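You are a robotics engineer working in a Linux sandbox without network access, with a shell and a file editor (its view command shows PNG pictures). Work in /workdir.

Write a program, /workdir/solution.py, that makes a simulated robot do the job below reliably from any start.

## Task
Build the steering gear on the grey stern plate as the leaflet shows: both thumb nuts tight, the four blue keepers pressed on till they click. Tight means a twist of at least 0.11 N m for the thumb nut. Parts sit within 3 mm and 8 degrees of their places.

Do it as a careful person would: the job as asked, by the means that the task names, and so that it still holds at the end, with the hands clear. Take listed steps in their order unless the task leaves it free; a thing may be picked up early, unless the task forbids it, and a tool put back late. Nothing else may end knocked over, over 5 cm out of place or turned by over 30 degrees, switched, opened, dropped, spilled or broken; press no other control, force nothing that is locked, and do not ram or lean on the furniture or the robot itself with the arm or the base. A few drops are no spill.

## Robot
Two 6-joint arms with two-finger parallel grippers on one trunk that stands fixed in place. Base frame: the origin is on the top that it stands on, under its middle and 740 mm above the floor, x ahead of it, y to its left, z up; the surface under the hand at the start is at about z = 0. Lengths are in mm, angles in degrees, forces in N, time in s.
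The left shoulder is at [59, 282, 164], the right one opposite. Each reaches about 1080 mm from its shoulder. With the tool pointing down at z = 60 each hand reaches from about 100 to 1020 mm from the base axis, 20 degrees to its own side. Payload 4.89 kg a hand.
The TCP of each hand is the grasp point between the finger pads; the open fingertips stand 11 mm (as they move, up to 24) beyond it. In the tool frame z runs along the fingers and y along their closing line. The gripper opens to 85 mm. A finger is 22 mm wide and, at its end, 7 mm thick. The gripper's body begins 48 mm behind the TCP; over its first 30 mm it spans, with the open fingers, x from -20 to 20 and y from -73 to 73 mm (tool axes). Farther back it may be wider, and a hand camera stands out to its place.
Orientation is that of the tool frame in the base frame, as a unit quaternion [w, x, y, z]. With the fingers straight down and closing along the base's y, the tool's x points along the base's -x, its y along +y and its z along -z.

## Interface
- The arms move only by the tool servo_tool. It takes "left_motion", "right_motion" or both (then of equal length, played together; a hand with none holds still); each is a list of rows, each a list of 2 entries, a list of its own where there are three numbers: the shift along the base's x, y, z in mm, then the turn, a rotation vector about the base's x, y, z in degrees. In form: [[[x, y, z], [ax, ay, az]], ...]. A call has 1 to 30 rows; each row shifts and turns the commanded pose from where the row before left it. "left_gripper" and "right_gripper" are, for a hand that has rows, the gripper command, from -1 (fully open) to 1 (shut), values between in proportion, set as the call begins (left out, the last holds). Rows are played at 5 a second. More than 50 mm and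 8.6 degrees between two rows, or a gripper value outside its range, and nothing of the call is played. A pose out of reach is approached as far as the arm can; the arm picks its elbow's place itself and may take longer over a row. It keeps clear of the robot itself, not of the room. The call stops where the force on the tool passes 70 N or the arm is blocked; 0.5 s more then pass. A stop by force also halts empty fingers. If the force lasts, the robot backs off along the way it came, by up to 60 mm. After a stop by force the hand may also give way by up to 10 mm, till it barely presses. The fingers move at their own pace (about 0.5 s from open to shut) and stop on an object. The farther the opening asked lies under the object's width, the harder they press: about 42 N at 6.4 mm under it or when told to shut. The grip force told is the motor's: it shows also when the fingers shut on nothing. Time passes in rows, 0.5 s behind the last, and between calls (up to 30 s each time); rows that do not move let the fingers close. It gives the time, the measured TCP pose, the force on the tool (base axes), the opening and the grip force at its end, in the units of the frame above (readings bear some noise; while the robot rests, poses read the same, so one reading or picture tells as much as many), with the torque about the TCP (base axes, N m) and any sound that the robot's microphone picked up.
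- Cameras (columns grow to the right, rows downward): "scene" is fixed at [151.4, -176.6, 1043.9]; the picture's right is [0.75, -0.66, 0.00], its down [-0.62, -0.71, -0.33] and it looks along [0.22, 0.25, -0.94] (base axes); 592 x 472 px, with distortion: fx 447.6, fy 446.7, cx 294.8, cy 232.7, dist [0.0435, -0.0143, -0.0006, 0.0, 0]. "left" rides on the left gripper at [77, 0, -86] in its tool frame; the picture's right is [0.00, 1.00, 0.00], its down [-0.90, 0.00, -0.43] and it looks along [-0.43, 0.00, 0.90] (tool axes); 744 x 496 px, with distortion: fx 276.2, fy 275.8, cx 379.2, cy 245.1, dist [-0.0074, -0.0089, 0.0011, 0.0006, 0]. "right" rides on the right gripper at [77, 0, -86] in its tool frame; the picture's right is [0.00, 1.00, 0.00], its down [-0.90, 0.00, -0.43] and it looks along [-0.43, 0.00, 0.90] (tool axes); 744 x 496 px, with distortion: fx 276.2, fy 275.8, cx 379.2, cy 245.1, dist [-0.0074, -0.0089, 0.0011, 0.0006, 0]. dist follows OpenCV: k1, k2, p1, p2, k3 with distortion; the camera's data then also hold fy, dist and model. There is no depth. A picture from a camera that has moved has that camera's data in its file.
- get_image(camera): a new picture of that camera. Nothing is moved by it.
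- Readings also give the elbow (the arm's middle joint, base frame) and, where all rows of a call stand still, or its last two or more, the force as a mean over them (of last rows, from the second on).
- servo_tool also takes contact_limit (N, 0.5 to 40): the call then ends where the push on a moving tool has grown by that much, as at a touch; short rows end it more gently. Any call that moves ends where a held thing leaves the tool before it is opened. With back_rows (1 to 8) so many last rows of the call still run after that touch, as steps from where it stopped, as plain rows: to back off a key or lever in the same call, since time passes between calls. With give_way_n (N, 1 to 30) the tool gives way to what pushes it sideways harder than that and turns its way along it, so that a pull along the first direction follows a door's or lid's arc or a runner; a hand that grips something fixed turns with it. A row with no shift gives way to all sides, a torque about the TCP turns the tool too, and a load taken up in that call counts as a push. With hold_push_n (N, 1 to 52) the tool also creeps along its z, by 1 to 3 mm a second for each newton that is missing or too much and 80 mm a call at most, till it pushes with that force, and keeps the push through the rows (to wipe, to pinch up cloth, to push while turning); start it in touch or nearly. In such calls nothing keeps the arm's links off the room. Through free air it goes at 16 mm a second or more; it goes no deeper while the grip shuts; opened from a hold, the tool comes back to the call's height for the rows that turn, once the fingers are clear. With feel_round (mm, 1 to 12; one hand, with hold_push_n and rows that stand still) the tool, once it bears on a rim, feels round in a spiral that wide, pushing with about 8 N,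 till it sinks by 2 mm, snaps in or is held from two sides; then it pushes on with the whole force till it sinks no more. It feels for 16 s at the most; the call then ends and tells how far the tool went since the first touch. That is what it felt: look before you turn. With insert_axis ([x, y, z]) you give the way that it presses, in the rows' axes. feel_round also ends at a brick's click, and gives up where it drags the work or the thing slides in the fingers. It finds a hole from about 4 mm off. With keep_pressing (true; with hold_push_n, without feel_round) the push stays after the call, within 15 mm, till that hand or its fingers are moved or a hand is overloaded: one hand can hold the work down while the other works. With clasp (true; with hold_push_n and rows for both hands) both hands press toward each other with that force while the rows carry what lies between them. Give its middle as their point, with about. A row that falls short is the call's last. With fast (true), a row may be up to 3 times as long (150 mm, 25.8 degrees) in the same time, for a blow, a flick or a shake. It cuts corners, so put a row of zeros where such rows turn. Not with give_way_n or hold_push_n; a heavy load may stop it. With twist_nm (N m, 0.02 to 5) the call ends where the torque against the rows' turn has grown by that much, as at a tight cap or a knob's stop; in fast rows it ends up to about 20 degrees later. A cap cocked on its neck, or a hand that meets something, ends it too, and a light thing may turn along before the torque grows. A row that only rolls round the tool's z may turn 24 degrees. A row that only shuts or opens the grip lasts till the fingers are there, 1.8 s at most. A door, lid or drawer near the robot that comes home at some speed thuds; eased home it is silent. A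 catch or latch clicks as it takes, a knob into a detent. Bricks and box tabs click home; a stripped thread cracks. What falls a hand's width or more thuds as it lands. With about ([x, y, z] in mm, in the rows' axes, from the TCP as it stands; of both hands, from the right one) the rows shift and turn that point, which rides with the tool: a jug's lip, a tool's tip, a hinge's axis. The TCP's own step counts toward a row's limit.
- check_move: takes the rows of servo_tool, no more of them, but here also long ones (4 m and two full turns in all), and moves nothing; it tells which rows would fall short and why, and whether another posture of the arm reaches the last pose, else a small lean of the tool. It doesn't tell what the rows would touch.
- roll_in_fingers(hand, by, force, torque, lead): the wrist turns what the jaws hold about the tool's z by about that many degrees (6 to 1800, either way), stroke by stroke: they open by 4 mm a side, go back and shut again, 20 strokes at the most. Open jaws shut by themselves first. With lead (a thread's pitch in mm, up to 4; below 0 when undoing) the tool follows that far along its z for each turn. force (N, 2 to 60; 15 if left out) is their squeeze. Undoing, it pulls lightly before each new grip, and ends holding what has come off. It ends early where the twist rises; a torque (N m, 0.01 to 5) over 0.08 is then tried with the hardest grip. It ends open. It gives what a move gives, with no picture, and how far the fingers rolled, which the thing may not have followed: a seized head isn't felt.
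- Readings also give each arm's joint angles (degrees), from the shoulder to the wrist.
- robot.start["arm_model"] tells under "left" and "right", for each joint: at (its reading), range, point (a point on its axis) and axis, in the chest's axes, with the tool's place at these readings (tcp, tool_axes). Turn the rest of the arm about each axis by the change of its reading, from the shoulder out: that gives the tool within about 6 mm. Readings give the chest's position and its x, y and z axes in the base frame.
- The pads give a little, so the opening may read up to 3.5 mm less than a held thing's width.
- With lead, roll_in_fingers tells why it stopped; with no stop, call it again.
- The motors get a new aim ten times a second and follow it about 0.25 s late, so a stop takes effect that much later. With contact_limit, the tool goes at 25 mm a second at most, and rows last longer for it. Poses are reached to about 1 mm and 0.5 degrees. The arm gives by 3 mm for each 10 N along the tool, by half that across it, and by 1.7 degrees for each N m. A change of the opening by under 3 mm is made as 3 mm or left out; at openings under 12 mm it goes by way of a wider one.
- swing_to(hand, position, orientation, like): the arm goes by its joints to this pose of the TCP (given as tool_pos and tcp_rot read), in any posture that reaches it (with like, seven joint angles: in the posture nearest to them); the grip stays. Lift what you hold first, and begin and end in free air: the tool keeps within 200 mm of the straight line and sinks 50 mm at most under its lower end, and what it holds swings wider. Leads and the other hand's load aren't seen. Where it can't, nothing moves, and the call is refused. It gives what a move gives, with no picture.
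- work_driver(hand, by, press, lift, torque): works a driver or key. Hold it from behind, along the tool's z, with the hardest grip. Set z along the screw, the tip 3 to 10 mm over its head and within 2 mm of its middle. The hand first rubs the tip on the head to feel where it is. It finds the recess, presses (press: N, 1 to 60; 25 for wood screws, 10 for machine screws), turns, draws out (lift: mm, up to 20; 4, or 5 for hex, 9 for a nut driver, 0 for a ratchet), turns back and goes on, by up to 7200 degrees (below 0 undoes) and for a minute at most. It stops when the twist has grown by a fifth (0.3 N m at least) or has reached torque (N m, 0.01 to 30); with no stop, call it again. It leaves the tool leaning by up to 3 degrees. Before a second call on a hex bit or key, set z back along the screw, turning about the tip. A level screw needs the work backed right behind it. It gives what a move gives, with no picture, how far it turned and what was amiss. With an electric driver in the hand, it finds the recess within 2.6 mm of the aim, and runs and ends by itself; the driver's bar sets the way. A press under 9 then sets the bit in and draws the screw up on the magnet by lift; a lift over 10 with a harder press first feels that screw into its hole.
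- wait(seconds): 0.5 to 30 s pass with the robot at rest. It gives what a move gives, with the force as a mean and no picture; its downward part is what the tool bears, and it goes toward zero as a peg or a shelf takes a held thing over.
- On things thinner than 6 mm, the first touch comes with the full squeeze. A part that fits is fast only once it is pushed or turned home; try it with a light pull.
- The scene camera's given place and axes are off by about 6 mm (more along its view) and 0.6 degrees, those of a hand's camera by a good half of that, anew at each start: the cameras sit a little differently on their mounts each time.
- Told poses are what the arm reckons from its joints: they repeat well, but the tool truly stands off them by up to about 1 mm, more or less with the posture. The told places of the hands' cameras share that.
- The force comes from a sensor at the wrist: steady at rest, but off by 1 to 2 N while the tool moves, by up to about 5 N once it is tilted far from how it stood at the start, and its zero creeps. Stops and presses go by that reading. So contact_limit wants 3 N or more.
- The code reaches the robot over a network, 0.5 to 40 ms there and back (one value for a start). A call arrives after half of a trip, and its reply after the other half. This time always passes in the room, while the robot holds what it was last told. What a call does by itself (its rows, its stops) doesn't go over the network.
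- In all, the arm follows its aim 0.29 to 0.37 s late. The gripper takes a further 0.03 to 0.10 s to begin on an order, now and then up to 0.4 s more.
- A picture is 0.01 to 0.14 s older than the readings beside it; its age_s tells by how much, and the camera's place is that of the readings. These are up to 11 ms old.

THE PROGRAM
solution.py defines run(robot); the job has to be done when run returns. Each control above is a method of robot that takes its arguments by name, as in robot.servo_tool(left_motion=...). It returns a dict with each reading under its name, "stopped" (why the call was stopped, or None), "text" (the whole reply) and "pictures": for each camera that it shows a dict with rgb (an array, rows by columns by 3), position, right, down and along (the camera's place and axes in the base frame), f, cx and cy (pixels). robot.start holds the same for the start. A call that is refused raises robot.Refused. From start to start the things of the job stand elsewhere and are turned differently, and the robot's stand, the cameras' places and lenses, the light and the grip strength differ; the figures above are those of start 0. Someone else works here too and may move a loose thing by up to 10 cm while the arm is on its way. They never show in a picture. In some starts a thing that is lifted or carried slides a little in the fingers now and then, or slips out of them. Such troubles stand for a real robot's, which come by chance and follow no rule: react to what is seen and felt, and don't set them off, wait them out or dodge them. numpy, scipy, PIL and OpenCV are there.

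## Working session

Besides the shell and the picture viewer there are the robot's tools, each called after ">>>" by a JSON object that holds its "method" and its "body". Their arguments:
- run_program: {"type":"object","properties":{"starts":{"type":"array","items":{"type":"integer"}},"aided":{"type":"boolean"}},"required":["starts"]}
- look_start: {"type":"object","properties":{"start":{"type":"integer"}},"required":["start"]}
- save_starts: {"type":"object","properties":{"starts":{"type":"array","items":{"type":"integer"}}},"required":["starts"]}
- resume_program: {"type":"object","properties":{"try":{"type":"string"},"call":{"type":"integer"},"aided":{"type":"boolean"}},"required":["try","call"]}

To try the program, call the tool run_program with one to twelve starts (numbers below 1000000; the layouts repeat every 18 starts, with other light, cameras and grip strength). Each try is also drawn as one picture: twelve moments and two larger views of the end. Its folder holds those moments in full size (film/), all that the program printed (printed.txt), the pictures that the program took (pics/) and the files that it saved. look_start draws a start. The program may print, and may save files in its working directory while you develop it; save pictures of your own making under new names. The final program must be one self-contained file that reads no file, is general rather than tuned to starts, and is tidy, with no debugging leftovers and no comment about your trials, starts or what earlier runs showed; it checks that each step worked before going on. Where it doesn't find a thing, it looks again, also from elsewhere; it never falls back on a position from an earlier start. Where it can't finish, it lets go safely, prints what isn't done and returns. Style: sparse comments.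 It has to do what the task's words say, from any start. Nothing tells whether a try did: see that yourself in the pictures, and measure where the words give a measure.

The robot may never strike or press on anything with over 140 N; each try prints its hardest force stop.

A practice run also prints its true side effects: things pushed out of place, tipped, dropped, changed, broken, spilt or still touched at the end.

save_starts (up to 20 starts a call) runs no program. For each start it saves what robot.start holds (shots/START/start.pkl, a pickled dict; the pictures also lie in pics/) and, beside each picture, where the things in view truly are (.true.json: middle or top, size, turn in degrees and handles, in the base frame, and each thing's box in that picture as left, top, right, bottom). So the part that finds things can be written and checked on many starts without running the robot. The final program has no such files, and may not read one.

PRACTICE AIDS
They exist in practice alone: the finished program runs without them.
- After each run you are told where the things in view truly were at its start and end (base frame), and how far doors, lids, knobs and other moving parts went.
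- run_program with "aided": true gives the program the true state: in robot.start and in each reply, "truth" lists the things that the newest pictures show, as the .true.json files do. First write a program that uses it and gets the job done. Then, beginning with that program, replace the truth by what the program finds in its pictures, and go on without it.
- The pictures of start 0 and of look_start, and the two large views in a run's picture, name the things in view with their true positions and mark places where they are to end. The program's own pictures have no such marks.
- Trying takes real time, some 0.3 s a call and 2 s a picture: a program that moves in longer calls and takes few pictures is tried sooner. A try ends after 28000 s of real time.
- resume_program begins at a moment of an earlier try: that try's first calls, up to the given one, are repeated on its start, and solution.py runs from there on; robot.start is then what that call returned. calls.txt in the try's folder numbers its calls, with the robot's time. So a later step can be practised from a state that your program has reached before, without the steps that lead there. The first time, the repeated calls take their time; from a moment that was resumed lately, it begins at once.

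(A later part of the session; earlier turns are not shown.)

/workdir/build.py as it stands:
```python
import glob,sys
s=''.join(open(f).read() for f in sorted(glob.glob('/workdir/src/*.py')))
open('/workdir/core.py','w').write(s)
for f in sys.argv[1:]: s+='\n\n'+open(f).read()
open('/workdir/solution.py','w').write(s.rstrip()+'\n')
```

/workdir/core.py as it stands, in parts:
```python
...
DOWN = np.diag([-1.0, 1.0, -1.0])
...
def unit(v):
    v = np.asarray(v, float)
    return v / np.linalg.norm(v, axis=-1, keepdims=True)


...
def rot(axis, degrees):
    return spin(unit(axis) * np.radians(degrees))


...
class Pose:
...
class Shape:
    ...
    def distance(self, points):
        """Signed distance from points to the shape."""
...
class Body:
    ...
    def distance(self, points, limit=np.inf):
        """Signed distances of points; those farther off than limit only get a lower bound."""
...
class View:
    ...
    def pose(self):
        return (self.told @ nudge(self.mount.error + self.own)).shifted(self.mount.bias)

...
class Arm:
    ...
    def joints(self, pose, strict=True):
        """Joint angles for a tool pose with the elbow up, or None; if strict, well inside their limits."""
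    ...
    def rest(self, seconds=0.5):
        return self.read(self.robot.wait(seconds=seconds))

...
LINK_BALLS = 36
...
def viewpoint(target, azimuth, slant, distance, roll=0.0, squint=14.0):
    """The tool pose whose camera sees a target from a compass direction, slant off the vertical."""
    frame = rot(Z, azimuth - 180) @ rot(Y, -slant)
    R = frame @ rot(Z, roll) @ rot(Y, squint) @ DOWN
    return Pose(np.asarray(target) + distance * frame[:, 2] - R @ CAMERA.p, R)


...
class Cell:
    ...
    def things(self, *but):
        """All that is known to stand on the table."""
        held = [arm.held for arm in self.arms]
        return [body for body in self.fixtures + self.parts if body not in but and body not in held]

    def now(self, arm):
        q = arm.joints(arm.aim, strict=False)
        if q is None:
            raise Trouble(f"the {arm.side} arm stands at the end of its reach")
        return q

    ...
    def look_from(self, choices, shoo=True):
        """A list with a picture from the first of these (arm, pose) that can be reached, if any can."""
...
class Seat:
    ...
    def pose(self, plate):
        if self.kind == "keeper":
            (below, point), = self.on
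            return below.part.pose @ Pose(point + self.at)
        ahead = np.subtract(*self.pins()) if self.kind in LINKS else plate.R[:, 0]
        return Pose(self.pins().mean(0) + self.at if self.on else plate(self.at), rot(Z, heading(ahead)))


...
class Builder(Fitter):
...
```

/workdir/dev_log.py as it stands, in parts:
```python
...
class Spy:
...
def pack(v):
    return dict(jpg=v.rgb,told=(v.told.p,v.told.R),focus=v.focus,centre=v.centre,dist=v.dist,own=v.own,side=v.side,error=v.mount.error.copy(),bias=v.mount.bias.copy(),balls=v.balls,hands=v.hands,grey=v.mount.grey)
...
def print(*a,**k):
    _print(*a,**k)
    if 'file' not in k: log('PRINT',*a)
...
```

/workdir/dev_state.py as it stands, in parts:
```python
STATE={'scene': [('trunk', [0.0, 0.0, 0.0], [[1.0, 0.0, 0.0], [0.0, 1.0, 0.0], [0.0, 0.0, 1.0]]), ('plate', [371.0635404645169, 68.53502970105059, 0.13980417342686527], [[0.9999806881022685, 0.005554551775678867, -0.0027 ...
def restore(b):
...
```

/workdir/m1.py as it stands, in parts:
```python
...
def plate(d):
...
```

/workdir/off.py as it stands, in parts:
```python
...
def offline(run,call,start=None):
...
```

View /workdir/runs/030_start61/film.png

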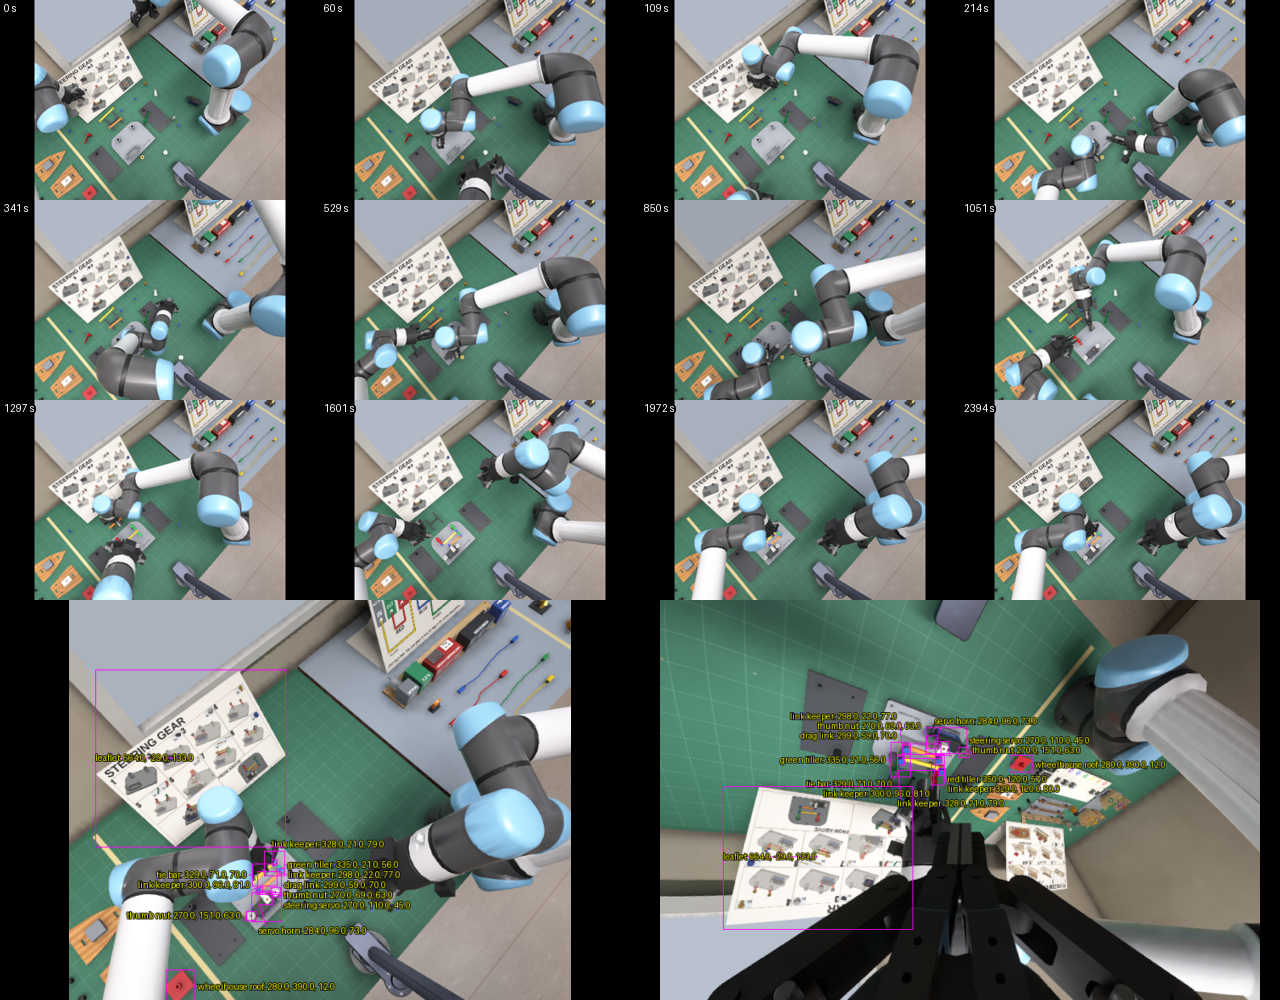

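```bash
cd /workdir && ls runs/030_start61/ | head -80 | tr '\n' ' '; ls runs/030_start61/film; sed -n 259,266p runs/030_start61/calls.txt | cut -c1-700; cat src/i_grasp.py
```

```text
c01.pkl c02.pkl c06.pkl c07.pkl c10.pkl c100.pkl c102.pkl c103.pkl c105.pkl c106.pkl c108.pkl c109.pkl c11.pkl c111.pkl c112.pkl c114.pkl c115.pkl c117.pkl c118.pkl c120.pkl c121.pkl c123.pkl c124.pkl c126.pkl c127.pkl c129.pkl c13.pkl c130.pkl c14.pkl c16.pkl c17.pkl c23.pkl c24.pkl c26.pkl c27.pkl c32.pkl c33.pkl c37.pkl c38.pkl c42.pkl c43.pkl c47.pkl c48.pkl c52.pkl c53.pkl c57.pkl c58.pkl c62.pkl c63.pkl c67.pkl c68.pkl c74.pkl c75.pkl c79.pkl c80.pkl c84.pkl c85.pkl c99.pkl calls.txt f09.pkl f12.pkl f15.pkl f25.pkl film film.png log.txt m03.pkl m04.pkl m05.pkl m18.pkl m19.pkl m20.pkl m21.pkl m22.pkl m28.pkl m29.pkl m30.pkl m31.pkl m34.pkl m35.pkl 00_0s.png
01_60s.png
02_109s.png
03_214s.png
04_341s.png
05_529s.png
06_850s.png
07_1051s.png
08_1297s.png
09_1601s.png
10_1972s.png
11_2394s.png
259 333.3 s servo_tool
260 333.5 s check_move
261 339.0 s servo_tool
262 340.7 s servo_tool
263 342.8 s servo_tool
264 343.8 s wait
265 347.3 s servo_tool
266 348.3 s wait


# ---------------------------------------------------------------- grasps

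ALL_ROUND = tuple(range(0, 360, 15))
ROUNDABOUT = [rot(Z, yaw) for yaw in ALL_ROUND]
ACROSS, ALONG, FLAT = ROUNDABOUT[::12], ROUNDABOUT[6::12], [rot(X, 90), rot(X, -90)]
# Where the pads may lie: a middle, axes whose y is the closing line, half the length and height, the width, and a drawback.
HANDLES = {
    "servo": [((0, 0, 33), ALONG, 20, 12, 29.5, 0), ((0, 0, 18), ACROSS, 14, 16, 60, 0), ((0, 13, 23.2), FLAT, 14, 15, 46.3, 0)],
    "nut": [((0, 0, 17), ROUNDABOUT, 0, 5, 22, 0), ((0, 0, 4.7), ROUNDABOUT, 0, 4.7, 11.8, 0), ((0, 0, 11), FLAT, 4, 4, 22, 0.1)],
    "bush": [((0, 0, 24), ROUNDABOUT, 0, 3.7, 19, 0), ((0, 0, 9.3), ROUNDABOUT, 0, 9, 12, 0), ((0, 0, 14), FLAT, 4, 4, 27.5, 0.1)],
    "keeper": [((0, 0, z), ROUNDABOUT, 0, 4, 14, 0) for z in (8.6, 4.4)] + [((0, 0, 6.45), FLAT, 4, 4, 12.7, 0.1)],
    "horn": [((0, 0, 8), ACROSS + ALONG, 8, 6, 16.2, 0), ((0, 0, 7), FLAT, 6, 6, 14, 0.1)],
    **{kind: [((0, 0, 8.9), ROUNDABOUT, 0, 8.9, 16, 0), ((0, 0, -12), ALONG, 0, 8, 6, 0.3), ((-x, 0, 2.2), FLAT, 20, 5.8, 4.5, 0.3)]
       for kind, x in zip(TILLERS, (24, 34))},
    **{kind: [((0, 0, 2.15), ACROSS, 28, 2.15, 9, 0), ((0, 0, 2.15), FLAT, 28, 4.5, 4.3, 0.3)]
       + [((x, 0, 2.15), ROUNDABOUT, 0, 2.15, 14, 1.1) for x in (-half, half)] for kind, half in zip(LINKS, (50, 38))},
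}
PLAY = 4.5
# How a part is best laid down to be gripped anew, and how else.
RESTS = {
    "servo": ([np.eye(3)], [rot(Y, 90), rot(Y, -90)]), "horn": ([np.eye(3)], FLAT),
    **{kind: ([np.eye(3)], [rot(Y, 90) @ turn for turn in ROUNDABOUT[::2]]) for kind in ROUND},
    **{kind: ([np.eye(3)], []) for kind in LINKS}, **{kind: (FLAT, []) for kind in TILLERS},
}


@functools.lru_cache(maxsize=None)
def grasps(kind):
    """The ways to hold a part: the tool's axes and a width, with places for the fingertips and how well each holds."""
    table = []
    for centre, frames, half, height, width, drawback in HANDLES[kind]:
        patch = np.array([(x, 0, z) for x in np.arange(-half, half + 1, 2) for z in np.linspace(-height, height, 15)])
        for frame, lean in itertools.product(frames, range(-180, 180, 10)):
            R = frame @ rot(Y, lean) @ DOWN
            face = patch @ rot(Y, lean) @ DOWN
            x, y, z = ((SHAPES[kind].points - centre) @ R).T
            out = np.abs(y) - width / 2
            tips, holds = [], []
            past = face[:, 2].max() + 1 + 3 * abs(np.sin(np.radians(lean))) * (half == 0)
            for side in np.linspace(-1, 1, 11) * max(10, half - 3):
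                deepest, safe = [min(past, face[:, 2].min() + 22,
                                     *z[(out > 0.3) & (out < PLAY + 8.5) & (np.abs(x - side) < 11 + margin)] - 1.2,
                                     *z[(out > 0.3) & (out < PLAY + 14.3) & (np.abs(x - side) < 8 + margin)] + 5)
                                 for margin in (1.1, 2.4)]
                depths = deepest - np.arange(0, 8, 0.5 if kind in LINKS else 1)
                inside = np.minimum(11 - np.abs(face[:, 0] - side), depths[:, None] - face[:, 2])
                bites = np.clip(inside / 2 + 0.25, 0, 1).sum(1) * height / 7.5 / min(half + 1, 7)
                loss = abs(side) * (0.003 if half > 10 else 0.012) + drawback + 0.08 * (depths > safe + 1)
                loss += 0.015 * np.minimum(past - depths, 3) * (half == 0)
                tips += [centre + R @ (side, 0, depth) for depth in depths[bites > 2.5]]
                holds += list((1.3 * bites / (bites + 3) - loss)[bites > 2.5])
            if tips:
                order = np.argsort(holds)[::-1]
                table.append((R, width, np.array(tips)[order], np.array(holds)[order]))
    return table


def squared(part):
    """The part, with its frame put the way that suits its handles where its symmetry leaves a choice."""
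    z = part.pose.R[:, 2]
    if part.name in LINKS and z[2] < 0:
        part.pose = part.pose @ Pose((0, 0, 4.3), rot(X, 180))
    if part.name in ROUND and abs(z[2]) < 0.97:
        y = unit(np.cross(z, Z))
        part.pose = Pose(part.pose.p, np.array([np.cross(y, z), y, z]).T)
    return part


@functools.lru_cache(maxsize=None)
def finger_sweep(width):
    """The space that the fingers sweep as they shut on a width."""
    boxes, tip = [], tip_reach(width)
    for half, outer, end in ((11, 7.5, tip), (8, 13.5, tip - 6)):
        boxes += [(-half, half, *sorted((side * width / 2, side * (width / 2 + PLAY + outer))), tip - 38, end)
                  for side in (1, -1)]
    return Shape(boxes, step=3)


def leeway(body, things, limit):
    near = [thing for thing in things if thing.distance(body.middle[None], 0)[0] < body.shape.radius + limit]
    return min([limit, body.points[:, 2].min() + 1] + [body.clearance(thing, limit) for thing in near])


def finger_room(tool, width, things):
    return leeway(Body(finger_sweep(width), tool), things, 3.0)


def hand_room(tool, width, things):
    """The hand's least clearance at a grasp and on its way there."""
    bodies = gripper_at(tool, width + 2 * PLAY)[1:]
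    for back in (30, 60, 90):
        bodies += gripper_at(backed(tool, back), width + 2 * PLAY)
    return min(leeway(body, things, 20.0) for body in bodies)


class Plan:
    """An arm, its tool's pose in the part's frame, the width that it grips, and the part's pose to come."""

    def __init__(self, arm, tool, width, goal, score):
        self.arm, self.tool, self.width, self.goal, self.score = arm, tool, width, goal, score
        self.opening = width + 2 * PLAY


class Planner(Survey):
    """Chooses an arm and a grasp that serve both where a part lies and where it is to go."""

    def __init__(self, robot):
        super().__init__(robot)
        self.spurned, self.costs = [], {}

    def strain(self, arm, tool):
        """How awkward a tool pose and the way to it are for an arm; infinite where it can't go there."""
        joints = [arm.joints(pose) for pose in (tool, backed(tool, 90), tool.shifted(Z * 90))]
        if (any(q is None for q in joints) or self.room(arm, joints, 30, hand=False, alone=True).min() < 8
                or any(arm is tried and max(tool.gap_to(pose)) < 25 for tried, pose in self.spurned)):
            return np.inf
        q = joints[0]
        return (0.12 * (q[5] / 150) ** 2 + 0.1 * ((q[4] - 90) / 70) ** 2 + 0.1 * ((q[2] - 105) / 55) ** 4
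                - 1e-4 * outward(arm) * tool.p[1] + 0.04)

    def strains(self, tool):
        key = tuple(np.round(tool.R.ravel(), 1)), tuple(np.round(tool.p / 8))
        if key not in self.costs:
            self.costs[key] = np.array([self.strain(arm, tool) for arm in self.arms])
        return self.costs[key]

    def cramp(self, tool, width, things):
        """What speaks against the room for the fingers and the hand at a tool pose; nearby poses tell their part."""
        known = self.costs.setdefault((width, tuple(np.round(tool.R.ravel(), 2))), [])
        rooms = np.array([(np.linalg.norm(tool.p - p), fingers, hand) for p, fingers, hand in known] + [(np.inf, 0, 0)])
        apart, fingers, hand = rooms.T
        if (fingers + apart <= 0.45).any() or (hand + apart <= 2.5).any():
            return np.inf
        fingers, hand = finger_room(tool, width, things), (hand - apart)[np.isfinite(hand)].max()
        if hand < 8:
            hand = hand_room(tool, width, things) if fingers > 0.45 else np.inf
        known.append((tool.p, fingers, hand))
        return 0.3 * (1 - fingers / 3) ** 2 + 0.3 * max(0, 1 - hand / 10) ** 2 if fingers > 0.45 and hand > 2.5 else np.inf

    def plan(self, part, goal, yaws, steepest, things):
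        """The best plan to bring a part to a goal, turned by one of the yaws, with the tool leaning no more than given."""
        options = []
        for R, width, tips, merits in grasps(part.name):
            fine = True
            for pose, limit in ((part.pose, 62), (goal, steepest)):
                x, y, z = pose.R[2] @ R
                lean = np.degrees(np.arccos(np.clip(-z, -1, 1)))
                lowest = pose(tips)[:, 2] - 11 * abs(x) - (width / 2 + PLAY + 7.5) * abs(y)
                fine, merits = fine & (lean <= limit) & (lowest > 0.3), merits - lean / 250 - (lean / 110) ** 2
            if fine.any():
                options.append((merits[fine], [R, width, tips[fine] - tip_reach(width) * R[:, 2]]))
        best, bar = None, -np.inf
        goals = [goal.turned(rot(Z, yaw)) for yaw in yaws]
        for merits, (R, width, places) in sorted(options, key=lambda option: -option[0][0]):
            if merits[0] < bar + 0.06:
                break
            first, costs = self.strains(part.pose @ Pose(places[0], R)), None
            for merit, place in zip(merits, places):
                tool, least = Pose(place, R), (first if costs is None else costs).min()
                if merit - least <= bar:
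                    break
                merit -= self.cramp(part.pose @ tool, width, things)
                if merit - least <= bar:
                    continue
                if costs is None:
                    costs = first + [self.strains(turned @ tool) for turned in goals]
                for end in np.argsort(costs.min(1)):
                    score = merit - costs[end].min()
                    score -= self.cramp(goals[end] @ tool, width, things) if score > bar else 0
                    if score > bar:
                        best, bar = Plan(self.arms[costs[end].argmin()], tool, width, goals[end], score), score + 0.01
            bar += 0.002
        return best

    def free_spots(self, part):
        """Places on the mat with room all round, the best first."""
        spots = np.array([(x, y, 0.0) for x in range(220, 520, 15) for y in range(-300, 300, 15)])
        spots = spots[np.abs(self.plate.pose.local(spots)[:, 1] + 80) < 300]
        room = np.min([thing.distance(spots + Z * 8) for thing in self.things(part) + self.zones], axis=0)
        merit = np.minimum(room, 55 + part.shape.radius) - 0.03 * np.linalg.norm(spots - self.plate.pose.p, axis=1)
        for _ in range(3):
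            spot = spots[merit.argmax()]
            yield spot
            merit[np.linalg.norm(spots - spot, axis=1) < 120] = -np.inf

    def plan_stopover(self, part, onward):
        """A plan to lay a part down where onward(part) gives a plan, or else from where it can be stood upright."""
        things = self.things(part)
        best, others = RESTS[part.name]

        def laying(body, R, spot, yaws):
            return self.plan(body, resting(part.shape, R, spot).shifted(Z * 3), yaws, 55, things)

        for rests, spot in itertools.product((best, others), self.free_spots(part)):
            layings = [(laying(part, R, spot, ALL_ROUND[::2]), R) for R in rests]
            layings = sorted((pair for pair in layings if pair[0]), key=lambda pair: -pair[0].score)[:2]
            if layings and rests is best and part.name in ROUND:
                return layings[0][0]
            plans = []
            for (_, R), turn in itertools.product(layings, ROUNDABOUT[::2]):
                lain = squared(Body(part.shape, resting(part.shape, turn @ R, spot), part.name))
                first = laying(part, turn @ R, spot, (0,))
                second = first and (onward(lain) if rests is best else laying(lain, best[0], spot, ALL_ROUND[::2]))
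                if second:
                    plans.append((first.score + 2 * second.score, first))
            if plans:
                return max(plans, key=lambda pair: pair[0])[1]
        return None

    def plan_aside(self, part):
        """A plan to lay a part on a free spot, turned as far towards its best rest as a grasp allows."""
        turn = rotvec(between(part.pose.R @ RESTS[part.name][0][0][2], Z))
        for share, rise, spot in itertools.product((1, 0.6, 0), (3, 9), self.free_spots(part)):
            goal = resting(part.shape, spin(share * turn) @ part.pose.R, spot).shifted(Z * rise)
            if plan := self.plan(part, goal, ALL_ROUND[::2], 58, self.things(part)):
                return plan
        return None

    def plan_shove(self, part):
        """The arm, the first pose of its shut fingers and their stroke that push a part to where it has most room."""
        things, ground = self.things(part), part.points[:, 2].min()
        tall = np.vstack([thing.points for thing in things])
        tall = tall[tall[:, 2] > ground + 3] - part.middle

        def openness(shift):
            return (np.hypot(*(tall - shift)[:, :2].T) - np.minimum(0.6 * tall[:, 2], 45)).min() + np.hypot(*shift[:2]) / 8

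        def free(tool):
            fingers, *hand = gripper_at(tool, 0)
            return leeway(fingers, things, 2) > 0.8 and all(leeway(body, things, 4) > 2.5 for body in hand)

        strokes, snug = [], leeway(Body(part.shape, part.pose.shifted(2 * Z)), things, 0.3) - 0.3
        for way in (turn @ X for turn in ROUNDABOUT):
            shifts = list(itertools.takewhile(
                lambda shift: leeway(Body(part.shape, part.pose.shifted(shift + 2 * Z)), things, 1) > snug,
                np.outer(range(6, 85, 6), way)))
            if len(shifts) > 1:
                strokes.append((max(map(openness, shifts)), way, shifts))
        best, bar = None, openness(0 * Z) + 5
        for promise, way, shifts in sorted(strokes, key=lambda stroke: -stroke[0]):
            starts = [np.r_[part.middle[:2], ground + rise] + aside * np.cross(Z, way)
                      for aside in (0, 4, -4) for rise in {1.5, part.middle[2] - ground}]
            for lean, start, azimuth in itertools.product((0, 25, 45, 60), starts, range(0, 360, 30)):
                if promise - lean / 10 <= bar:
                    break
                tools = (prod(start - way * back, azimuth, lean) for back in range(8, 90, 2))
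                tool = next((tool for tool in tools if gripper_at(tool, 0)[0].clearance(part, 3) > 2.5), None)
                if not (tool and all(free(backed(tool, back)) for back in (0, 15, 30, 50, 75)) and self.strains(tool).min() < 1):
                    continue
                for shift in list(itertools.takewhile(lambda shift: free(tool.shifted(shift + 3 * way)), shifts))[1:]:
                    if openness(shift) - lean / 10 > bar:
                        best, bar = (self.arms[self.strains(tool).argmin()], tool, shift + 3 * way), openness(shift) - lean / 10
        return best
```

```bash
cd /workdir && cat src/j_hands.py; cat off.py; cat mkstate.py; grep -c "leant" runs/0[23]*/log.txt | grep -v ":0"
```

```text
# ---------------------------------------------------------------- picking up and laying down

class Hands(Planner):
    """Picks parts up, lays them down and watches them in the fingers."""

    def confirm(self, view, part):
        """Raises Trouble where the view shows that the part, or a loose one near it, has been moved."""
        moved = [body for body in self.things(*self.fixtures, *self.fitted)
                 if np.linalg.norm(body.middle - part.middle) < 110 + body.shape.radius
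                 and not self.shown(body, [view], 0.5 if body is part else 0.38)]
        for body in moved:
            self.lose(body)
        if moved:
            raise Trouble(f"the {moved[0].name} isn't where it was")

    def take(self, part, plan):
        """Shuts the fingers on a part."""
        arm = plan.arm
        arm.grip(plan.opening)
        try:
            self.make_way(arm, [backed(part.pose @ plan.tool, back) for back in (90, 0)], 30)
            self.travel(arm, backed(part.pose @ plan.tool, 90))
        except Trouble:
            self.spurned.append((arm, part.pose @ plan.tool))
            raise
        views = []
        for back in (90, 32):
            arm.glide(backed(part.pose @ plan.tool, back), step=25)
            views.append(self.look(arm))
            self.confirm(views[-1], part)
            fit(part.views + views, [(part, spreads(1.5, 1.5, 0.5, 0.7, 0.7, 3))], others=self.things(part), reach=4)
        fit(views[-1:], [(part, spreads(0.5, 0.5, 0.1, 0.1, 0.1, 0.5))], others=self.things(part), reach=3, cameras=False)
        tool = part.pose @ plan.tool
        arm.glide(backed(tool, 27), step=8)
        early = arm.feel(23 * tool.R[:, 2], 4, 4) or arm.feel(4 * tool.R[:, 2], 1, 3)
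        if early:
            arm.move(backed(arm.aim, 0.6))
            if np.linalg.norm(arm.at.p - tool.p) > 2.8:
                arm.move(backed(tool, 40), step=10)
                self.spurned.append((arm, tool))
                if part not in self.fitted:
                    self.lose(part)
                raise Trouble(f"the fingers met something on the way to the {part.name}")
        arm.grip(0)
        arm.held, arm.width, arm.taken = part, plan.width, part.pose
        arm.grasp = plan.tool.inv().shifted(arm.at.local(tool.p) * (1, 0, 1))

    def pick(self, part, plan):
        arm = plan.arm
        self.take(part, plan)
        arm.glide(arm.aim.shifted(Z * 6), step=2)
        arm.glide(arm.aim.shifted(Z * 30), step=10)
        if not arm.holds():
            raise Trouble(f"the {part.name} isn't in the fingers")
        arm.pinch = arm.gap

    def release(self, arm):
        """Opens the fingers and draws the hand back."""
        arm.held = None
        arm.grip(arm.width + 2 * PLAY)
        arm.move(backed(arm.aim, 12), step=4)
        arm.move(backed(arm.aim, 23), step=12)

    def lay_down(self, arm, goal):
        part = arm.held
        tool = goal @ arm.grasp.inv()
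        self.travel(arm, tool.shifted(Z * 25))
        if not arm.feel(-Z * 17, 4, 4) and arm.feel(-Z * 14, 1, 3):
            arm.move(arm.aim.shifted(Z * 0.3))
        self.release(arm)
        self.lose(part)

    def set_aside(self, arm):
        """Lays what the arm holds on a free spot, the way up that it was found."""
        part, self.costs = arm.held, {}
        goals = [resting(part.shape, turn @ arm.taken.R, spot).shifted(Z * 3)
                 for spot in self.free_spots(part) for turn in ROUNDABOUT[::3]]
        tools = [goal @ arm.grasp.inv() for goal in goals]
        costs = [self.strain(arm, tool) + min(5, self.cramp(tool.shifted(Z * 3), arm.width, self.things())) for tool in tools]
        self.spurned.append((arm, tools[np.argmin(costs)]))
        self.lay_down(arm, goals[np.argmin(costs)])

    def free(self, part):
        """Changes how a part lies that no plan suits: tips it over, shoves it, or takes a loose neighbour away."""
        neighbours = [body for body in self.things(part, *self.fixtures, *self.fitted) if part.clearance(body, 20) < 15]
        for body in (part, *neighbours):
            self.costs = {}
            if plan := self.plan_aside(squared(body)):
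                self.pick(body, plan)
                return self.lay_down(plan.arm, plan.goal)
            if plan := self.plan_shove(body):
                return self.shove(body, *plan)
        self.lose(part)
        raise Trouble(f"the {part.name} can't be reached where it lies")

    def shove(self, part, arm, tool, stroke):
        """Pushes a part out of its corner with the shut fingers."""
        self.spurned.append((arm, tool))
        arm.grip(0)
        self.make_way(arm, [backed(tool, 75), tool, tool.shifted(stroke)], 30)
        self.travel(arm, backed(tool, 75))
        self.lose(part)
        if not arm.feel(tool.p - arm.aim.p, 4, 4):
            arm.feel(stroke, 3, 7)
            arm.move(tool, step=6, contact_limit=15)
        arm.move(backed(tool, 75), step=10, contact_limit=15)

    def withdraw(self, arm):
        """Lifts a hand out of wherever it is; a part that is caught there, or has left the fingers, is given up."""
        arm.rest()
        arm.aim, arm.booked, part = arm.at, [], arm.held
        rise = np.clip(160 - arm.aim.p[2], 0, 70)
        if part:
            caught = part in self.fitted or not arm.holds() or arm.move(arm.aim.shifted(Z * rise), step=5, contact_limit=8)
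            if caught or not arm.holds():
                self.release(arm)
                if part not in self.fitted:
                    self.lose(part)
        elif rise:
            arm.move(backed(arm.aim, 30), step=8, contact_limit=15)
        if not arm.held:
            arm.move(arm.aim.shifted(Z * np.clip(160 - arm.aim.p[2], 0, 70)), step=10, contact_limit=15)

    def recover(self):
        """After trouble: lifts the hands and lays down what they hold."""
        for _ in range(4):
            for arm in self.arms:
                self.withdraw(arm)
            try:
                for arm in self.arms:
                    if arm.held:
                        self.set_aside(arm)
                return
            except Trouble as trouble:
                print(trouble)
        for arm in self.arms:
            if arm.held:
                arm.move(arm.aim.shifted(-Z * arm.held.points[:, 2].min()), step=4, contact_limit=4)
                self.lose(arm.held)
                self.release(arm)

    def post_watcher(self, arm, target, marks, tools):
        """Takes the other arm to where its camera sees the marks round a target, clear of these poses of this arm."""
        watcher = self.other(arm)
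        hand = gripper_at(tools[0], arm.gap)
        sight = unit(tools[0](CAMERA.p) - target)
        choices = []
        for azimuth, slant in itertools.product(range(0, 360, 15), (45, 58, 68)):
            way = rot(Z, azimuth) @ rot(Y, slant) @ Z
            seen = in_sight(target + 180 * way, marks, hand + self.things(*self.fitted), np.zeros((0, 4))).mean()
            merit = seen + 0.6 * np.linalg.norm(np.cross(way, sight)[:2]) + 0.5 * abs(np.cross(way, sight)[2])
            choices += [(merit - distance / 250, viewpoint(target, azimuth, slant, distance, roll, squint))
                        for distance in (150, 185, 230) for roll in range(0, 360, 45) for squint in (2, 25)]
        watcher.grip(20)
        arm.booked = [q for q in (arm.joints(tool, strict=False) for tool in tools) if q is not None]
        here, ranked = self.now(watcher), []
        for merit, pose in choices:
            q = watcher.joints(pose)
            if q is not None:
                ranked.append((merit - np.abs(q - here).sum() / 2500 - 0.1 * ((q[4] - 90) / 70) ** 2, q, pose))
        ranked.sort(key=lambda choice: -choice[0])
        tries = 0
        for i in range(0, len(ranked), 40):
            batch = ranked[i:i + 40]
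            for (_, _, pose), room in zip(batch, self.room(watcher, [q for _, q, _ in batch])):
                if room > 12 and tries < 6:
                    tries += 1
                    try:
                        self.travel(watcher, pose, shoo=False)
                        arm.booked = []
                        return
                    except Trouble:
                        break
        raise Trouble("the other hand finds no place to watch from")

    def measure(self, part, supports, spread, reach):
        """Fits a part and what it goes on to a picture from each hand; tells how well it shows."""
        views = [self.look(arm) for arm in self.arms]
        for body in (part, *supports):
            body.views = views
        holders = [arm for arm in self.arms if arm.held is part]
        self.fit_together(views, part, supports, spread, reach, holders[0].at if holders else Pose(part.middle, rot(X, 90)))
        for arm in holders:
            arm.grasp = arm.at.inv() @ part.pose
        return agreement(views, part, self.things(), slack=1.0)[0]

    def fit_together(self, views, part, supports, spread, reach, frame):
        """While the part shows poorly, it is also tried shifted along the frame's axes and turned about its y."""
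        def merit(body):
            scores = np.array([agreement([view], body, things, slack=1.0) for view in views])
            weights = np.minimum(scores[:, 1], 50)
            return scores[:, 0] @ weights / max(weights.sum(), 60)

        things, start = self.things(part), part.pose
        loose = [(part, spread)] + [(body, spreads(0.6, 0.6, 0.3, 1, 1, 1 + 4 * (body.name in SWINGING))) for body in supports]
        fit(views, loose, [self.plate], self.things(part, self.plate, *supports), reach)
        for _ in range(3):
            score = merit(part)
            if score > 0.85:
                return
            poses = [start] + [pose.shifted(4 * way) for pose in (start, part.pose) for way in np.vstack([frame.R.T, -frame.R.T])]
            poses += [part.pose.turned(rot(frame.R[:, 1], turn), frame.p) for turn in (-10, 10)]
            rivals = [Body(part.shape, pose) for pose in poses]
            for rival in rivals:
                fit(views, [(rival, spread / 4)], others=things, reach=4, cameras=False)
            best = max(rivals, key=merit)
            if merit(best) < score + 0.03:
                return
            start = part.pose = best.pose
            fit(views, loose, [self.plate], self.things(part, self.plate, *supports), 3)
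# offline Builder from a recorded state
from dv import *
def offline(run,call,start=None):
    S=load(f'/workdir/runs/{run}/s{call:04d}.pkl')
    st=load(f'/workdir/shots/{int(run.split("start")[1])%18}/start.pkl')
    class R:
        start=st; Refused=KeyError
        def check_move(**k): return dict(text='')
    b=Builder(R); bodies=[Body(ALLSH[n],Pose(p,Rm),n) for n,p,Rm in S['scene']]
    b.fixtures=[x for x in bodies if x.name not in SHAPES]; b.parts=[x for x in bodies if x.name in SHAPES]
    b.plate=[x for x in bodies if x.name=='plate'][0]; frame=b.plate.pose
    b.zones+=[block(*box,frame) for box in SURROUNDS]; b.floor=ABOVE_ALL
    for seat,(i,fast) in zip(b.seats,S['seats']):
        if i is not None: seat.part,seat.fast=bodies[i],fast; b.fitted.append(seat.part)
    return b
# mkstate.py run call -> dev_state.py (embedded state for resume_program at that call)
import sys,pickle
S=pickle.load(open(f'/workdir/runs/{sys.argv[1]}/s{int(sys.argv[2]):04d}.pkl','rb'))
open('/workdir/dev_state.py','w').write('STATE='+repr(S)+'''
def restore(b):
    sh=dict(SHAPES,plate=PLATE,stands=STANDS,rack=RACK,leaflet=LEAFLET,trunk=TRUNK)
    bodies=[Body(sh[n],Pose(p,R),n) for n,p,R in STATE['scene']]
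    b.fixtures=[x for x in bodies if x.name not in SHAPES]; b.parts=[x for x in bodies if x.name in SHAPES]
    b.plate=[x for x in bodies if x.name=='plate'][0]; frame=b.plate.pose; b.last_seen=[np.array(p) for p in STATE['last']]
    b.zones+=[block(*box,frame) for box in SURROUNDS]; b.floor=ABOVE_ALL
    for arm in b.arms:
        e,bias,grey=STATE['mounts'][arm.side]; arm.mount.error[:]=e; arm.mount.bias[:]=bias; arm.mount.grey=np.array(grey,np.float32); arm.rest(); arm.aim=arm.at
    for seat,(i,fast) in zip(b.seats,STATE['seats']):
        if i is not None: seat.part,seat.fast=bodies[i],fast; b.fitted.append(seat.part)
def resumed(robot,job):
    robot.start.setdefault('arm_model',STATE['model']); robot.start.setdefault('chest position',STATE.get('chest',[0,0,164])); dev_run(robot,lambda b:(restore(b),job(b)))
def run(robot): resumed(robot,lambda b:b.work())
''')
runs/021_start1/log.txt:6
runs/021_start3/log.txt:1
runs/021_start7/log.txt:1
runs/021_start8/log.txt:2
runs/022_start15/log.txt:3
runs/030_start61/log.txt:4
```

```bash
cd /workdir && export OMP_NUM_THREADS=1 && grep -n "leant" runs/02[12]*/log.txt | sed -E "s/ (left|right) joints allow a turn about the tool's z of: \[[^]]*\]//g" | cut -c1-260; cat > t42.py <<'E'
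from off import *
b=offline('030_start61',223)
arm=b.arms[0]
import itertools
P=b.plate.pose
print(P.p,[ (x.name,x.pose.p.round()) for x in b.fixtures+b.parts])
part=[x for x in b.parts if x.name=='nut']
# the tool: pose from the pick and the goal
p=P((-37.1,-294.7,40.41)); print(p)
goal=P((-29.65,-308.61,2.3))
for yaw in range(0,360,15):
    R=rot(Z,yaw)@rot(Y,50)@DOWN
    for flip in (0,180):
        t=Pose(p,R@rot(Z,flip)); q=arm.joints(t)
        if q is None: continue
        d=goal-p
        if (unit(d*(1,1,0))@unit(t.R[:,2]*(1,1,0)))<0.7: continue
        balls=arm.balls(q,30)
        res=[]
        for body in b.things()+b.zones:
            dd=body.distance(balls[3:LINK_BALLS,:3],110)-balls[3:LINK_BALLS,3]
            if dd.min()<40: res.append((body.name,round(dd.min(),1),dd.argmin()+3))
        print(yaw,flip,q.round(),res)
E
python3 t42.py 2>&1 | tail -30 | cut -c1-900; cat src/c_parts.py | sed -n 55,103p
```

```text
runs/021_start1/log.txt:376:#508 744s r serv glide<travel p[237.39 -77.68 354.19] F[-2.5 -1.3  0.9] T[ 0.11 -0.23 -0.24] g19.6/0.1 stopped in row 11 (right hand): the arm was blocked (hand on something outside) the right wrist leant on something, up to 56 N ha
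runs/021_start1/log.txt:377:#510 746s r serv glide<travel p[137.56 -81.03 151.66] F[ 0.2 -1.   1.2] T[ 0.   -0.08 -0.07] g19.6/0.1  the right wrist leant on something, up to 29 N hardest press of base, trunk or arm so far: 55 N stops so far: 1
runs/021_start1/log.txt:433:#577 846s r serv glide<travel p[ 210.99 -312.89  139.84] F[ 0.  -1.2  0.8] T[ 0.14 -0.07 -0.13] g24.8/0.2 stopped in row 15 (right hand): the arm was blocked (hand on something outside) the right wrist leant on something, up to 27 N
runs/021_start1/log.txt:438:#581 851s r serv withdraw<recover p[ 197.5  -312.55  143.47] F[-0.2 -1.9  0. ] T[ 0.25 -0.01 -0.19] g24.8/0.2 stopped in row 2 (right hand): the arm was blocked (hand on something outside) the right wrist leant on something, up to 6
runs/021_start1/log.txt:453:#602 882s r serv glide<travel p[ 199.54 -316.85  150.87] F[ 0.7 -1.3  0.7] T[ 0.16  0.02 -0.11] g24.8/0.1 stopped in row 16 (right hand): the arm was blocked (hand on something outside) the right wrist leant on something, up to 80 N
runs/021_start1/log.txt:458:#606 888s r serv withdraw<recover p[ 196.8  -321.77  166.07] F[ 0.2 -1.4  0.7] T[ 0.15 -0.04 -0.14] g24.8/0.0 stopped in row 4 (right hand): the arm was blocked (hand on something outside) the right wrist leant on something, up to 6
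runs/021_start3/log.txt:678:#831 1157s l serv glide<travel p[220.23 -48.1  403.13] F[ 0.6 -1.8 -1.3] T[ 0.    0.23 -0.3 ] g20.5/0.1 stopped in row 23 (left hand): the arm was blocked (hand on something outside) the left wrist leant on something, up to 20 N sto
runs/021_start7/log.txt:756:#933 1246s r serv glide<travel p[ 191.61 -116.32  377.37] F[-1.7  0.3  0.4] T[-0.05 -0.19 -0.03] g0.0/36.1 stopped in row 12 (right hand): the arm was blocked (hand on something outside) the right wrist leant on something, up to 59 
runs/021_start8/log.txt:426:#533 785s r serv glide<travel p[ 186.01 -335.61  147.51] F[0.9 0.6 0.8] T[0.   0.05 0.04] g24.8/0.1 stopped in row 15 (right hand): the arm was blocked (hand on something outside) the right wrist leant on something, up to 47 N harde
runs/021_start8/log.txt:431:#537 790s r serv withdraw<recover p[ 182.96 -333.45  162.83] F[1.  0.9 1. ] T[-0.02  0.03  0.08] g24.8/0.1 stopped in row 4 (right hand): the arm was blocked (hand on something outside) the right wrist leant on something, up to 94 N
runs/022_start15/log.txt:678:#853 1364s l serv feel<lay_down p[ -15.83 -314.19   27.54] F[ 0.4 -0.3 -1.6] T[-0.06 -0.01  0.  ] g16.0/32.9  the left forearm leant on something, up to 33 N hardest press of base, trunk or arm so far: 33 N
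runs/022_start15/log.txt:679:#854 1365s l serv grip<release p[ -15.73 -314.19   27.14] F[ 0.1 -0.6 -1.6] T[-0.04 -0.06  0.04] g24.8/0.0  the left forearm leant on something, up to 34 N hardest press of base, trunk or arm so far: 34 N
runs/022_start15/log.txt:680:#855 1366s l serv release<lay_down p[ -20.55 -306.21   32.06] F[ 0.4 -0.8 -2. ] T[-0.02 -0.04  0.01] g24.8/0.0  the left forearm leant on something, up to 29 N hardest press of base, trunk or arm so far: 34 N
[370.15  68.56   0.1 ] [('trunk', array([0., 0., 0.])), ('plate', array([370.,  69.,   0.])), ('stands', array([370.,  69.,   0.])), ('rack', array([370.,  69.,   0.])), ('leaflet', array([566., -26.,   5.])), ('drag link', array([460.,  70.,  13.])), ('tie bar', array([537.,  72.,   1.])), ('red tiller', array([518., 218.,   8.])), ('green tiller', array([343., -50.,  31.])), ('servo', array([270., 109.,  12.])), ('bush', array([217.,  89.,  -0.])), ('bush', array([ 517., -217.,   -0.])), ('keeper', array([497.,  -2.,   1.])), ('keeper', array([607., 278.,   0.])), ('keeper', array([ 495., -108.,    0.])), ('keeper', array([ 203., -176.,   -0.])), ('horn', array([ 425., -213.,    0.])), ('nut', array([ 249., -172.,   10.]))]
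[ 332.5  -226.     41.07]
75 0 [ 42.  40. 111. 179.  47. 128.] []
75 180 [ 42.  40. 111. 179.  47. -52.] []
90 0 [ 45.  40. 114. 195.  57. 147.] [('plate', np.float64(21.9), np.int64(28)), ('servo', np.float64(29.4), np.int64(28))]
90 180 [ 45.  40. 114. 195.  57. -33.] [('plate', np.float64(21.9), np.int64(28)), ('servo', np.float64(29.4), np.int64(28))]
105 0 [ 49.  41. 116. 204.  71. 163.] [('plate', np.float64(22.7), np.int64(26)), ('servo', np.float64(25.9), np.int64(25))]
105 180 [ 49.  41. 116. 204.  71. -17.] [('plate', np.float64(22.7), np.int64(26)), ('servo', np.float64(25.9), np.int64(25))]
120 180 [ 55.  42. 115. 207.  86.  -3.] [('plate', np.float64(18.4), np.int64(25)), ('servo', np.float64(20.6), np.int64(25))]
135 180 [ 60.  42. 113. 204. 102.  10.] [('plate', np.float64(26.6), np.int64(23)), ('servo', np.float64(32.3), np.int64(24))]
150 0 [  65.   43.  108.  196.  116. -156.] [('trunk', np.float64(17.4), np.int64(28))]
150 180 [ 65.  43. 108. 196. 116.  24.] [('trunk', np.float64(17.4), np.int64(28))]
                    (-3, 3, -17, -11, 52, 63.5)], [(0, -14, 10, 46.3, 51.7)],
                   [(0, y, 3, z, side) for y in (-41, 41) for z, side in ((39.1, 1), (36, -1))]),
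    "nut": Shape([], [(0, 0, 5.8, 0, 9.5), (0, 0, 11, 9.5, 22)],
                 [(0, 0, 2.2, 22, 1), (0, 0, 2.2, 0, -1)], step=1),
    "bush": Shape([], [(0, 0, 5.9, 0.3, 18.4), (0, 0, 9.5, 18.4, 27.7)],
                  [(0, 0, 3.2, 27.2, 1), (0, 0, 3.2, 0.3, -1)], step=1),
    "red tiller": tiller_shape(47, (40,)),
    "green tiller": tiller_shape(77, (40, 70)),
    "horn": Shape([(-8.05, 8.05, -8.05, 8.05, 0, 14), (8, 37, -6, 6, 0, ARM_THICK)],
                  [(30, 0, 2.35, ARM_THICK, 19)], lines=square(3.15, 14, 1) + square(3.15, 0, -1), step=1),
    "tie bar": link_shape(50),
    "drag link": link_shape(38),
    "keeper": Shape([], [(0, 0, 6.85, 0.2, 12.7)], [(0, 0, 2.8, 0.2, -1)], step=1),
}
KIT = {"drag link": 1, "tie bar": 1, "red tiller": 1, "green tiller": 1, "servo": 1, "bush": 2, "keeper": 4, "horn": 1, "nut": 2}
ROUND, LINKS, TILLERS = ("nut", "bush", "keeper"), ("tie bar", "drag link"), ("red tiller", "green tiller")
SWINGING = (*TILLERS, "horn")


# ---------------------------------------------------------------- the gripper

CAMERA_CASE = Shape([(38, 100, -14, 14, -126, -100), (66, 96, -14, 14, -100, -84)], step=7)


def tip_reach(gap):
    """How far the fingertips stand beyond the TCP at an opening."""
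    return np.sqrt(57.15 ** 2 - (gap / 2 - 5) ** 2) - 32.9


@functools.lru_cache(maxsize=None)
def gripper_shapes(gap):
    """The fingers, the rest of the hand, and its camera."""
    def both(half_width, inner, outer, z0, z1):
        return [(-half_width, half_width, inner, outer, z0, z1), (-half_width, half_width, -outer, -inner, z0, z1)]

    h, tip = gap / 2, tip_reach(gap)
    fingers = Shape(both(11, h, h + 7.5, tip - 38, tip) + both(8, h + 7.5, h + 13.5, tip - 38, tip - 6), step=2)
    links = both(12, h, h + 25, tip - 44, tip - 37)
    for back in (56, 68, 80, 92, 104):
        outer = np.interp(back, (54, 90), (h + 32, max(68, h + 31)))
        links += both(20, max(0.0, h * (110 - back) / 70 - 8), outer, tip - back, tip - back + 12)
    hand = Shape(links + [(-20, 20, -40, 40, -104, -48), (-55, -34, -19, 19, -121, -82)], [(0, 0, 38, -200, -103)],
                 step=7)
    return fingers, hand, CAMERA_CASE


def gripper_at(pose, gap):
    return [Body(shape, pose, "gripper") for shape in gripper_shapes(round(gap * 2) / 2)]
```

View /workdir/runs/030_start61/film/04_341s.png

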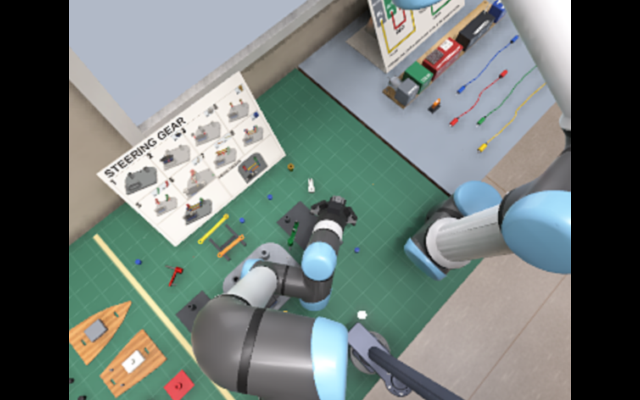

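```bash
cd /workdir && export OMP_NUM_THREADS=1 && python3 mkstate.py 030_start61 223 && cat > dev5.py <<'E'
def job(b):
    L,R=b.arms
    rep=L.rest()
    print('joints',rep['left_joint angles'],'elbow',rep['left_elbow'],rep['left_tool_pos'],rep['left_tcp_rot'],'mine',b.now(L).round(1))
    print([l for l in rep['text'].split('\n') if 'lean' in l])
    q=b.now(L); balls=L.balls(q,30)
    for body in b.things():
        dd=body.distance(balls[3:LINK_BALLS,:3],110)-balls[3:LINK_BALLS,3]
        if dd.min()<45: print(body.name,dd.min().round(1),dd.argmin()+3)
    print(balls[22:31].round())
    target=balls[25,:3]-Z*35
    L.robot.get_image(camera='scene')
    n=0
    for az in (180,200,220,240,0,330,300):
        ch=[(R,viewpoint(target,az+da,sl,d,roll,sq)) for sl in (80,72,65) for d in (260,320,380) for da in (0,8,-8) for roll in (0,90,180,270) for sq in (14,25,0)]
        v=b.look_from(ch,shoo=False)
        if v:
            n+=1; print('view',az,R.at.p.round())
            pickle.dump(pack(v[0]),open(f'v{n}.pkl','wb'))
    raise SystemExit
def run(robot):
    robot.start.setdefault('arm_model',STATE['model']); robot.start.setdefault('chest position',[0,0,164])
    global B
    B=Builder(Spy(robot)); restore(B)
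    try: job(B)
    except SystemExit: pass
E
python3 build.py dev_log.py dev_state.py dev5.py && python3 -c "import solution"
```

```text
(no output)
```

>>> {"method": "resume_program", "body": {"try": "030_start61", "call": 262}}

```text
start 61: the program ran to its end; ended at 381 s after 30 calls; force stops 0; side effects: sg nut1 is still touched; picture: runs/031_start61/film.png
truly, at the start (base frame, mm): steering servo middle [235.0, -338.0, 32.0], turned 21.0 degrees; rudder bush middle [217.0, 90.0, 14.0], turned -137.0 degrees; rudder bush middle [517.0, -215.0, 14.0], turned 171.0 degrees; red tiller middle [515.0, 240.0, 7.0], turned -60.0 degrees; green tiller middle [359.0, -75.0, 13.0], turned 31.0 degrees; servo horn middle [436.0, -221.0, 10.0], turned -129.0 degrees; tie bar middle [538.0, 74.0, 3.0], turned -86.0 degrees; drag link middle [460.0, 71.0, 15.0], turned -93.0 degrees; thumb nut middle [149.0, -14.0, 11.0], turned -108.0 degrees; thumb nut middle [248.0, -181.0, 10.0], turned 0.0 degrees; link keeper middle [608.0, 280.0, 7.0], turned 82.0 degrees; link keeper middle [498.0, -1.0, 7.0], turned -21.0 degrees; link keeper middle [203.0, -174.0, 7.0], turned -27.0 degrees; link keeper middle [495.0, -107.0, 7.0], turned -85.0 degrees; leaflet middle [664.0, -29.0, 133.0], turned -91.0 degrees; fore deck middle [535.0, 441.0, 9.0], turned -90.0 degrees
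truly, at the end (base frame, mm): steering servo middle [270.0, 110.0, 45.0], turned -91.0 degrees; rudder bush middle [217.0, 90.0, 14.0], turned -137.0 degrees; rudder bush middle [517.0, -215.0, 14.0], turned 171.0 degrees; red tiller middle [515.0, 240.0, 7.0], turned -60.0 degrees; green tiller middle [359.0, -75.0, 13.0], turned 31.0 degrees; servo horn middle [436.0, -221.0, 10.0], turned -129.0 degrees; tie bar middle [538.0, 74.0, 3.0], turned -86.0 degrees; drag link middle [460.0, 71.0, 15.0], turned -93.0 degrees; thumb nut middle [74.0, -54.0, 11.0], turned -109.0 degrees; thumb nut middle [341.0, -239.0, 22.0], turned 8.0 degrees; link keeper middle [608.0, 280.0, 7.0], turned 82.0 degrees; link keeper middle [498.0, -1.0, 7.0], turned -21.0 degrees; link keeper middle [203.0, -174.0, 7.0], turned -27.0 degrees; link keeper middle [495.0, -107.0, 7.0], turned -85.0 degrees; leaflet middle [664.0, -29.0, 133.0], turned -91.0 degrees
joints [54.7, 41.9, 0.0, 115.3, 207.3, 86.0, -3.5] elbow [217.9, 184.0, 480.0] [332.6, -226.1, 41.1] [0.368, 0.453, 0.784, -0.211] mine [ 54.8  41.8 115.3 207.2  86.1  -3.4]
['the left forearm leant on something, up to 19 N']
trunk 42.1 3
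plate 17.6 25
servo 20.1 25
[[299.  82. 171.  44.]
 [311.  64. 120.  44.]
 [332.  78. 120.  44.]
 [289.  48. 120.  44.]
 [245.  17. 120.  44.]
 [202. -13. 120.  44.]
 [193.   0. 100.  44.]
 [216. -33. 148.  44.]
 [239. -65. 196.  44.]]
view 200 [120. -42. 203.]
view 220 [114. -61. 176.]
view 240 [139. -89. 149.]
view 0 [430.  48. 144.]
view 330 [415. -25. 165.]
view 300 [362. -78. 164.]
```

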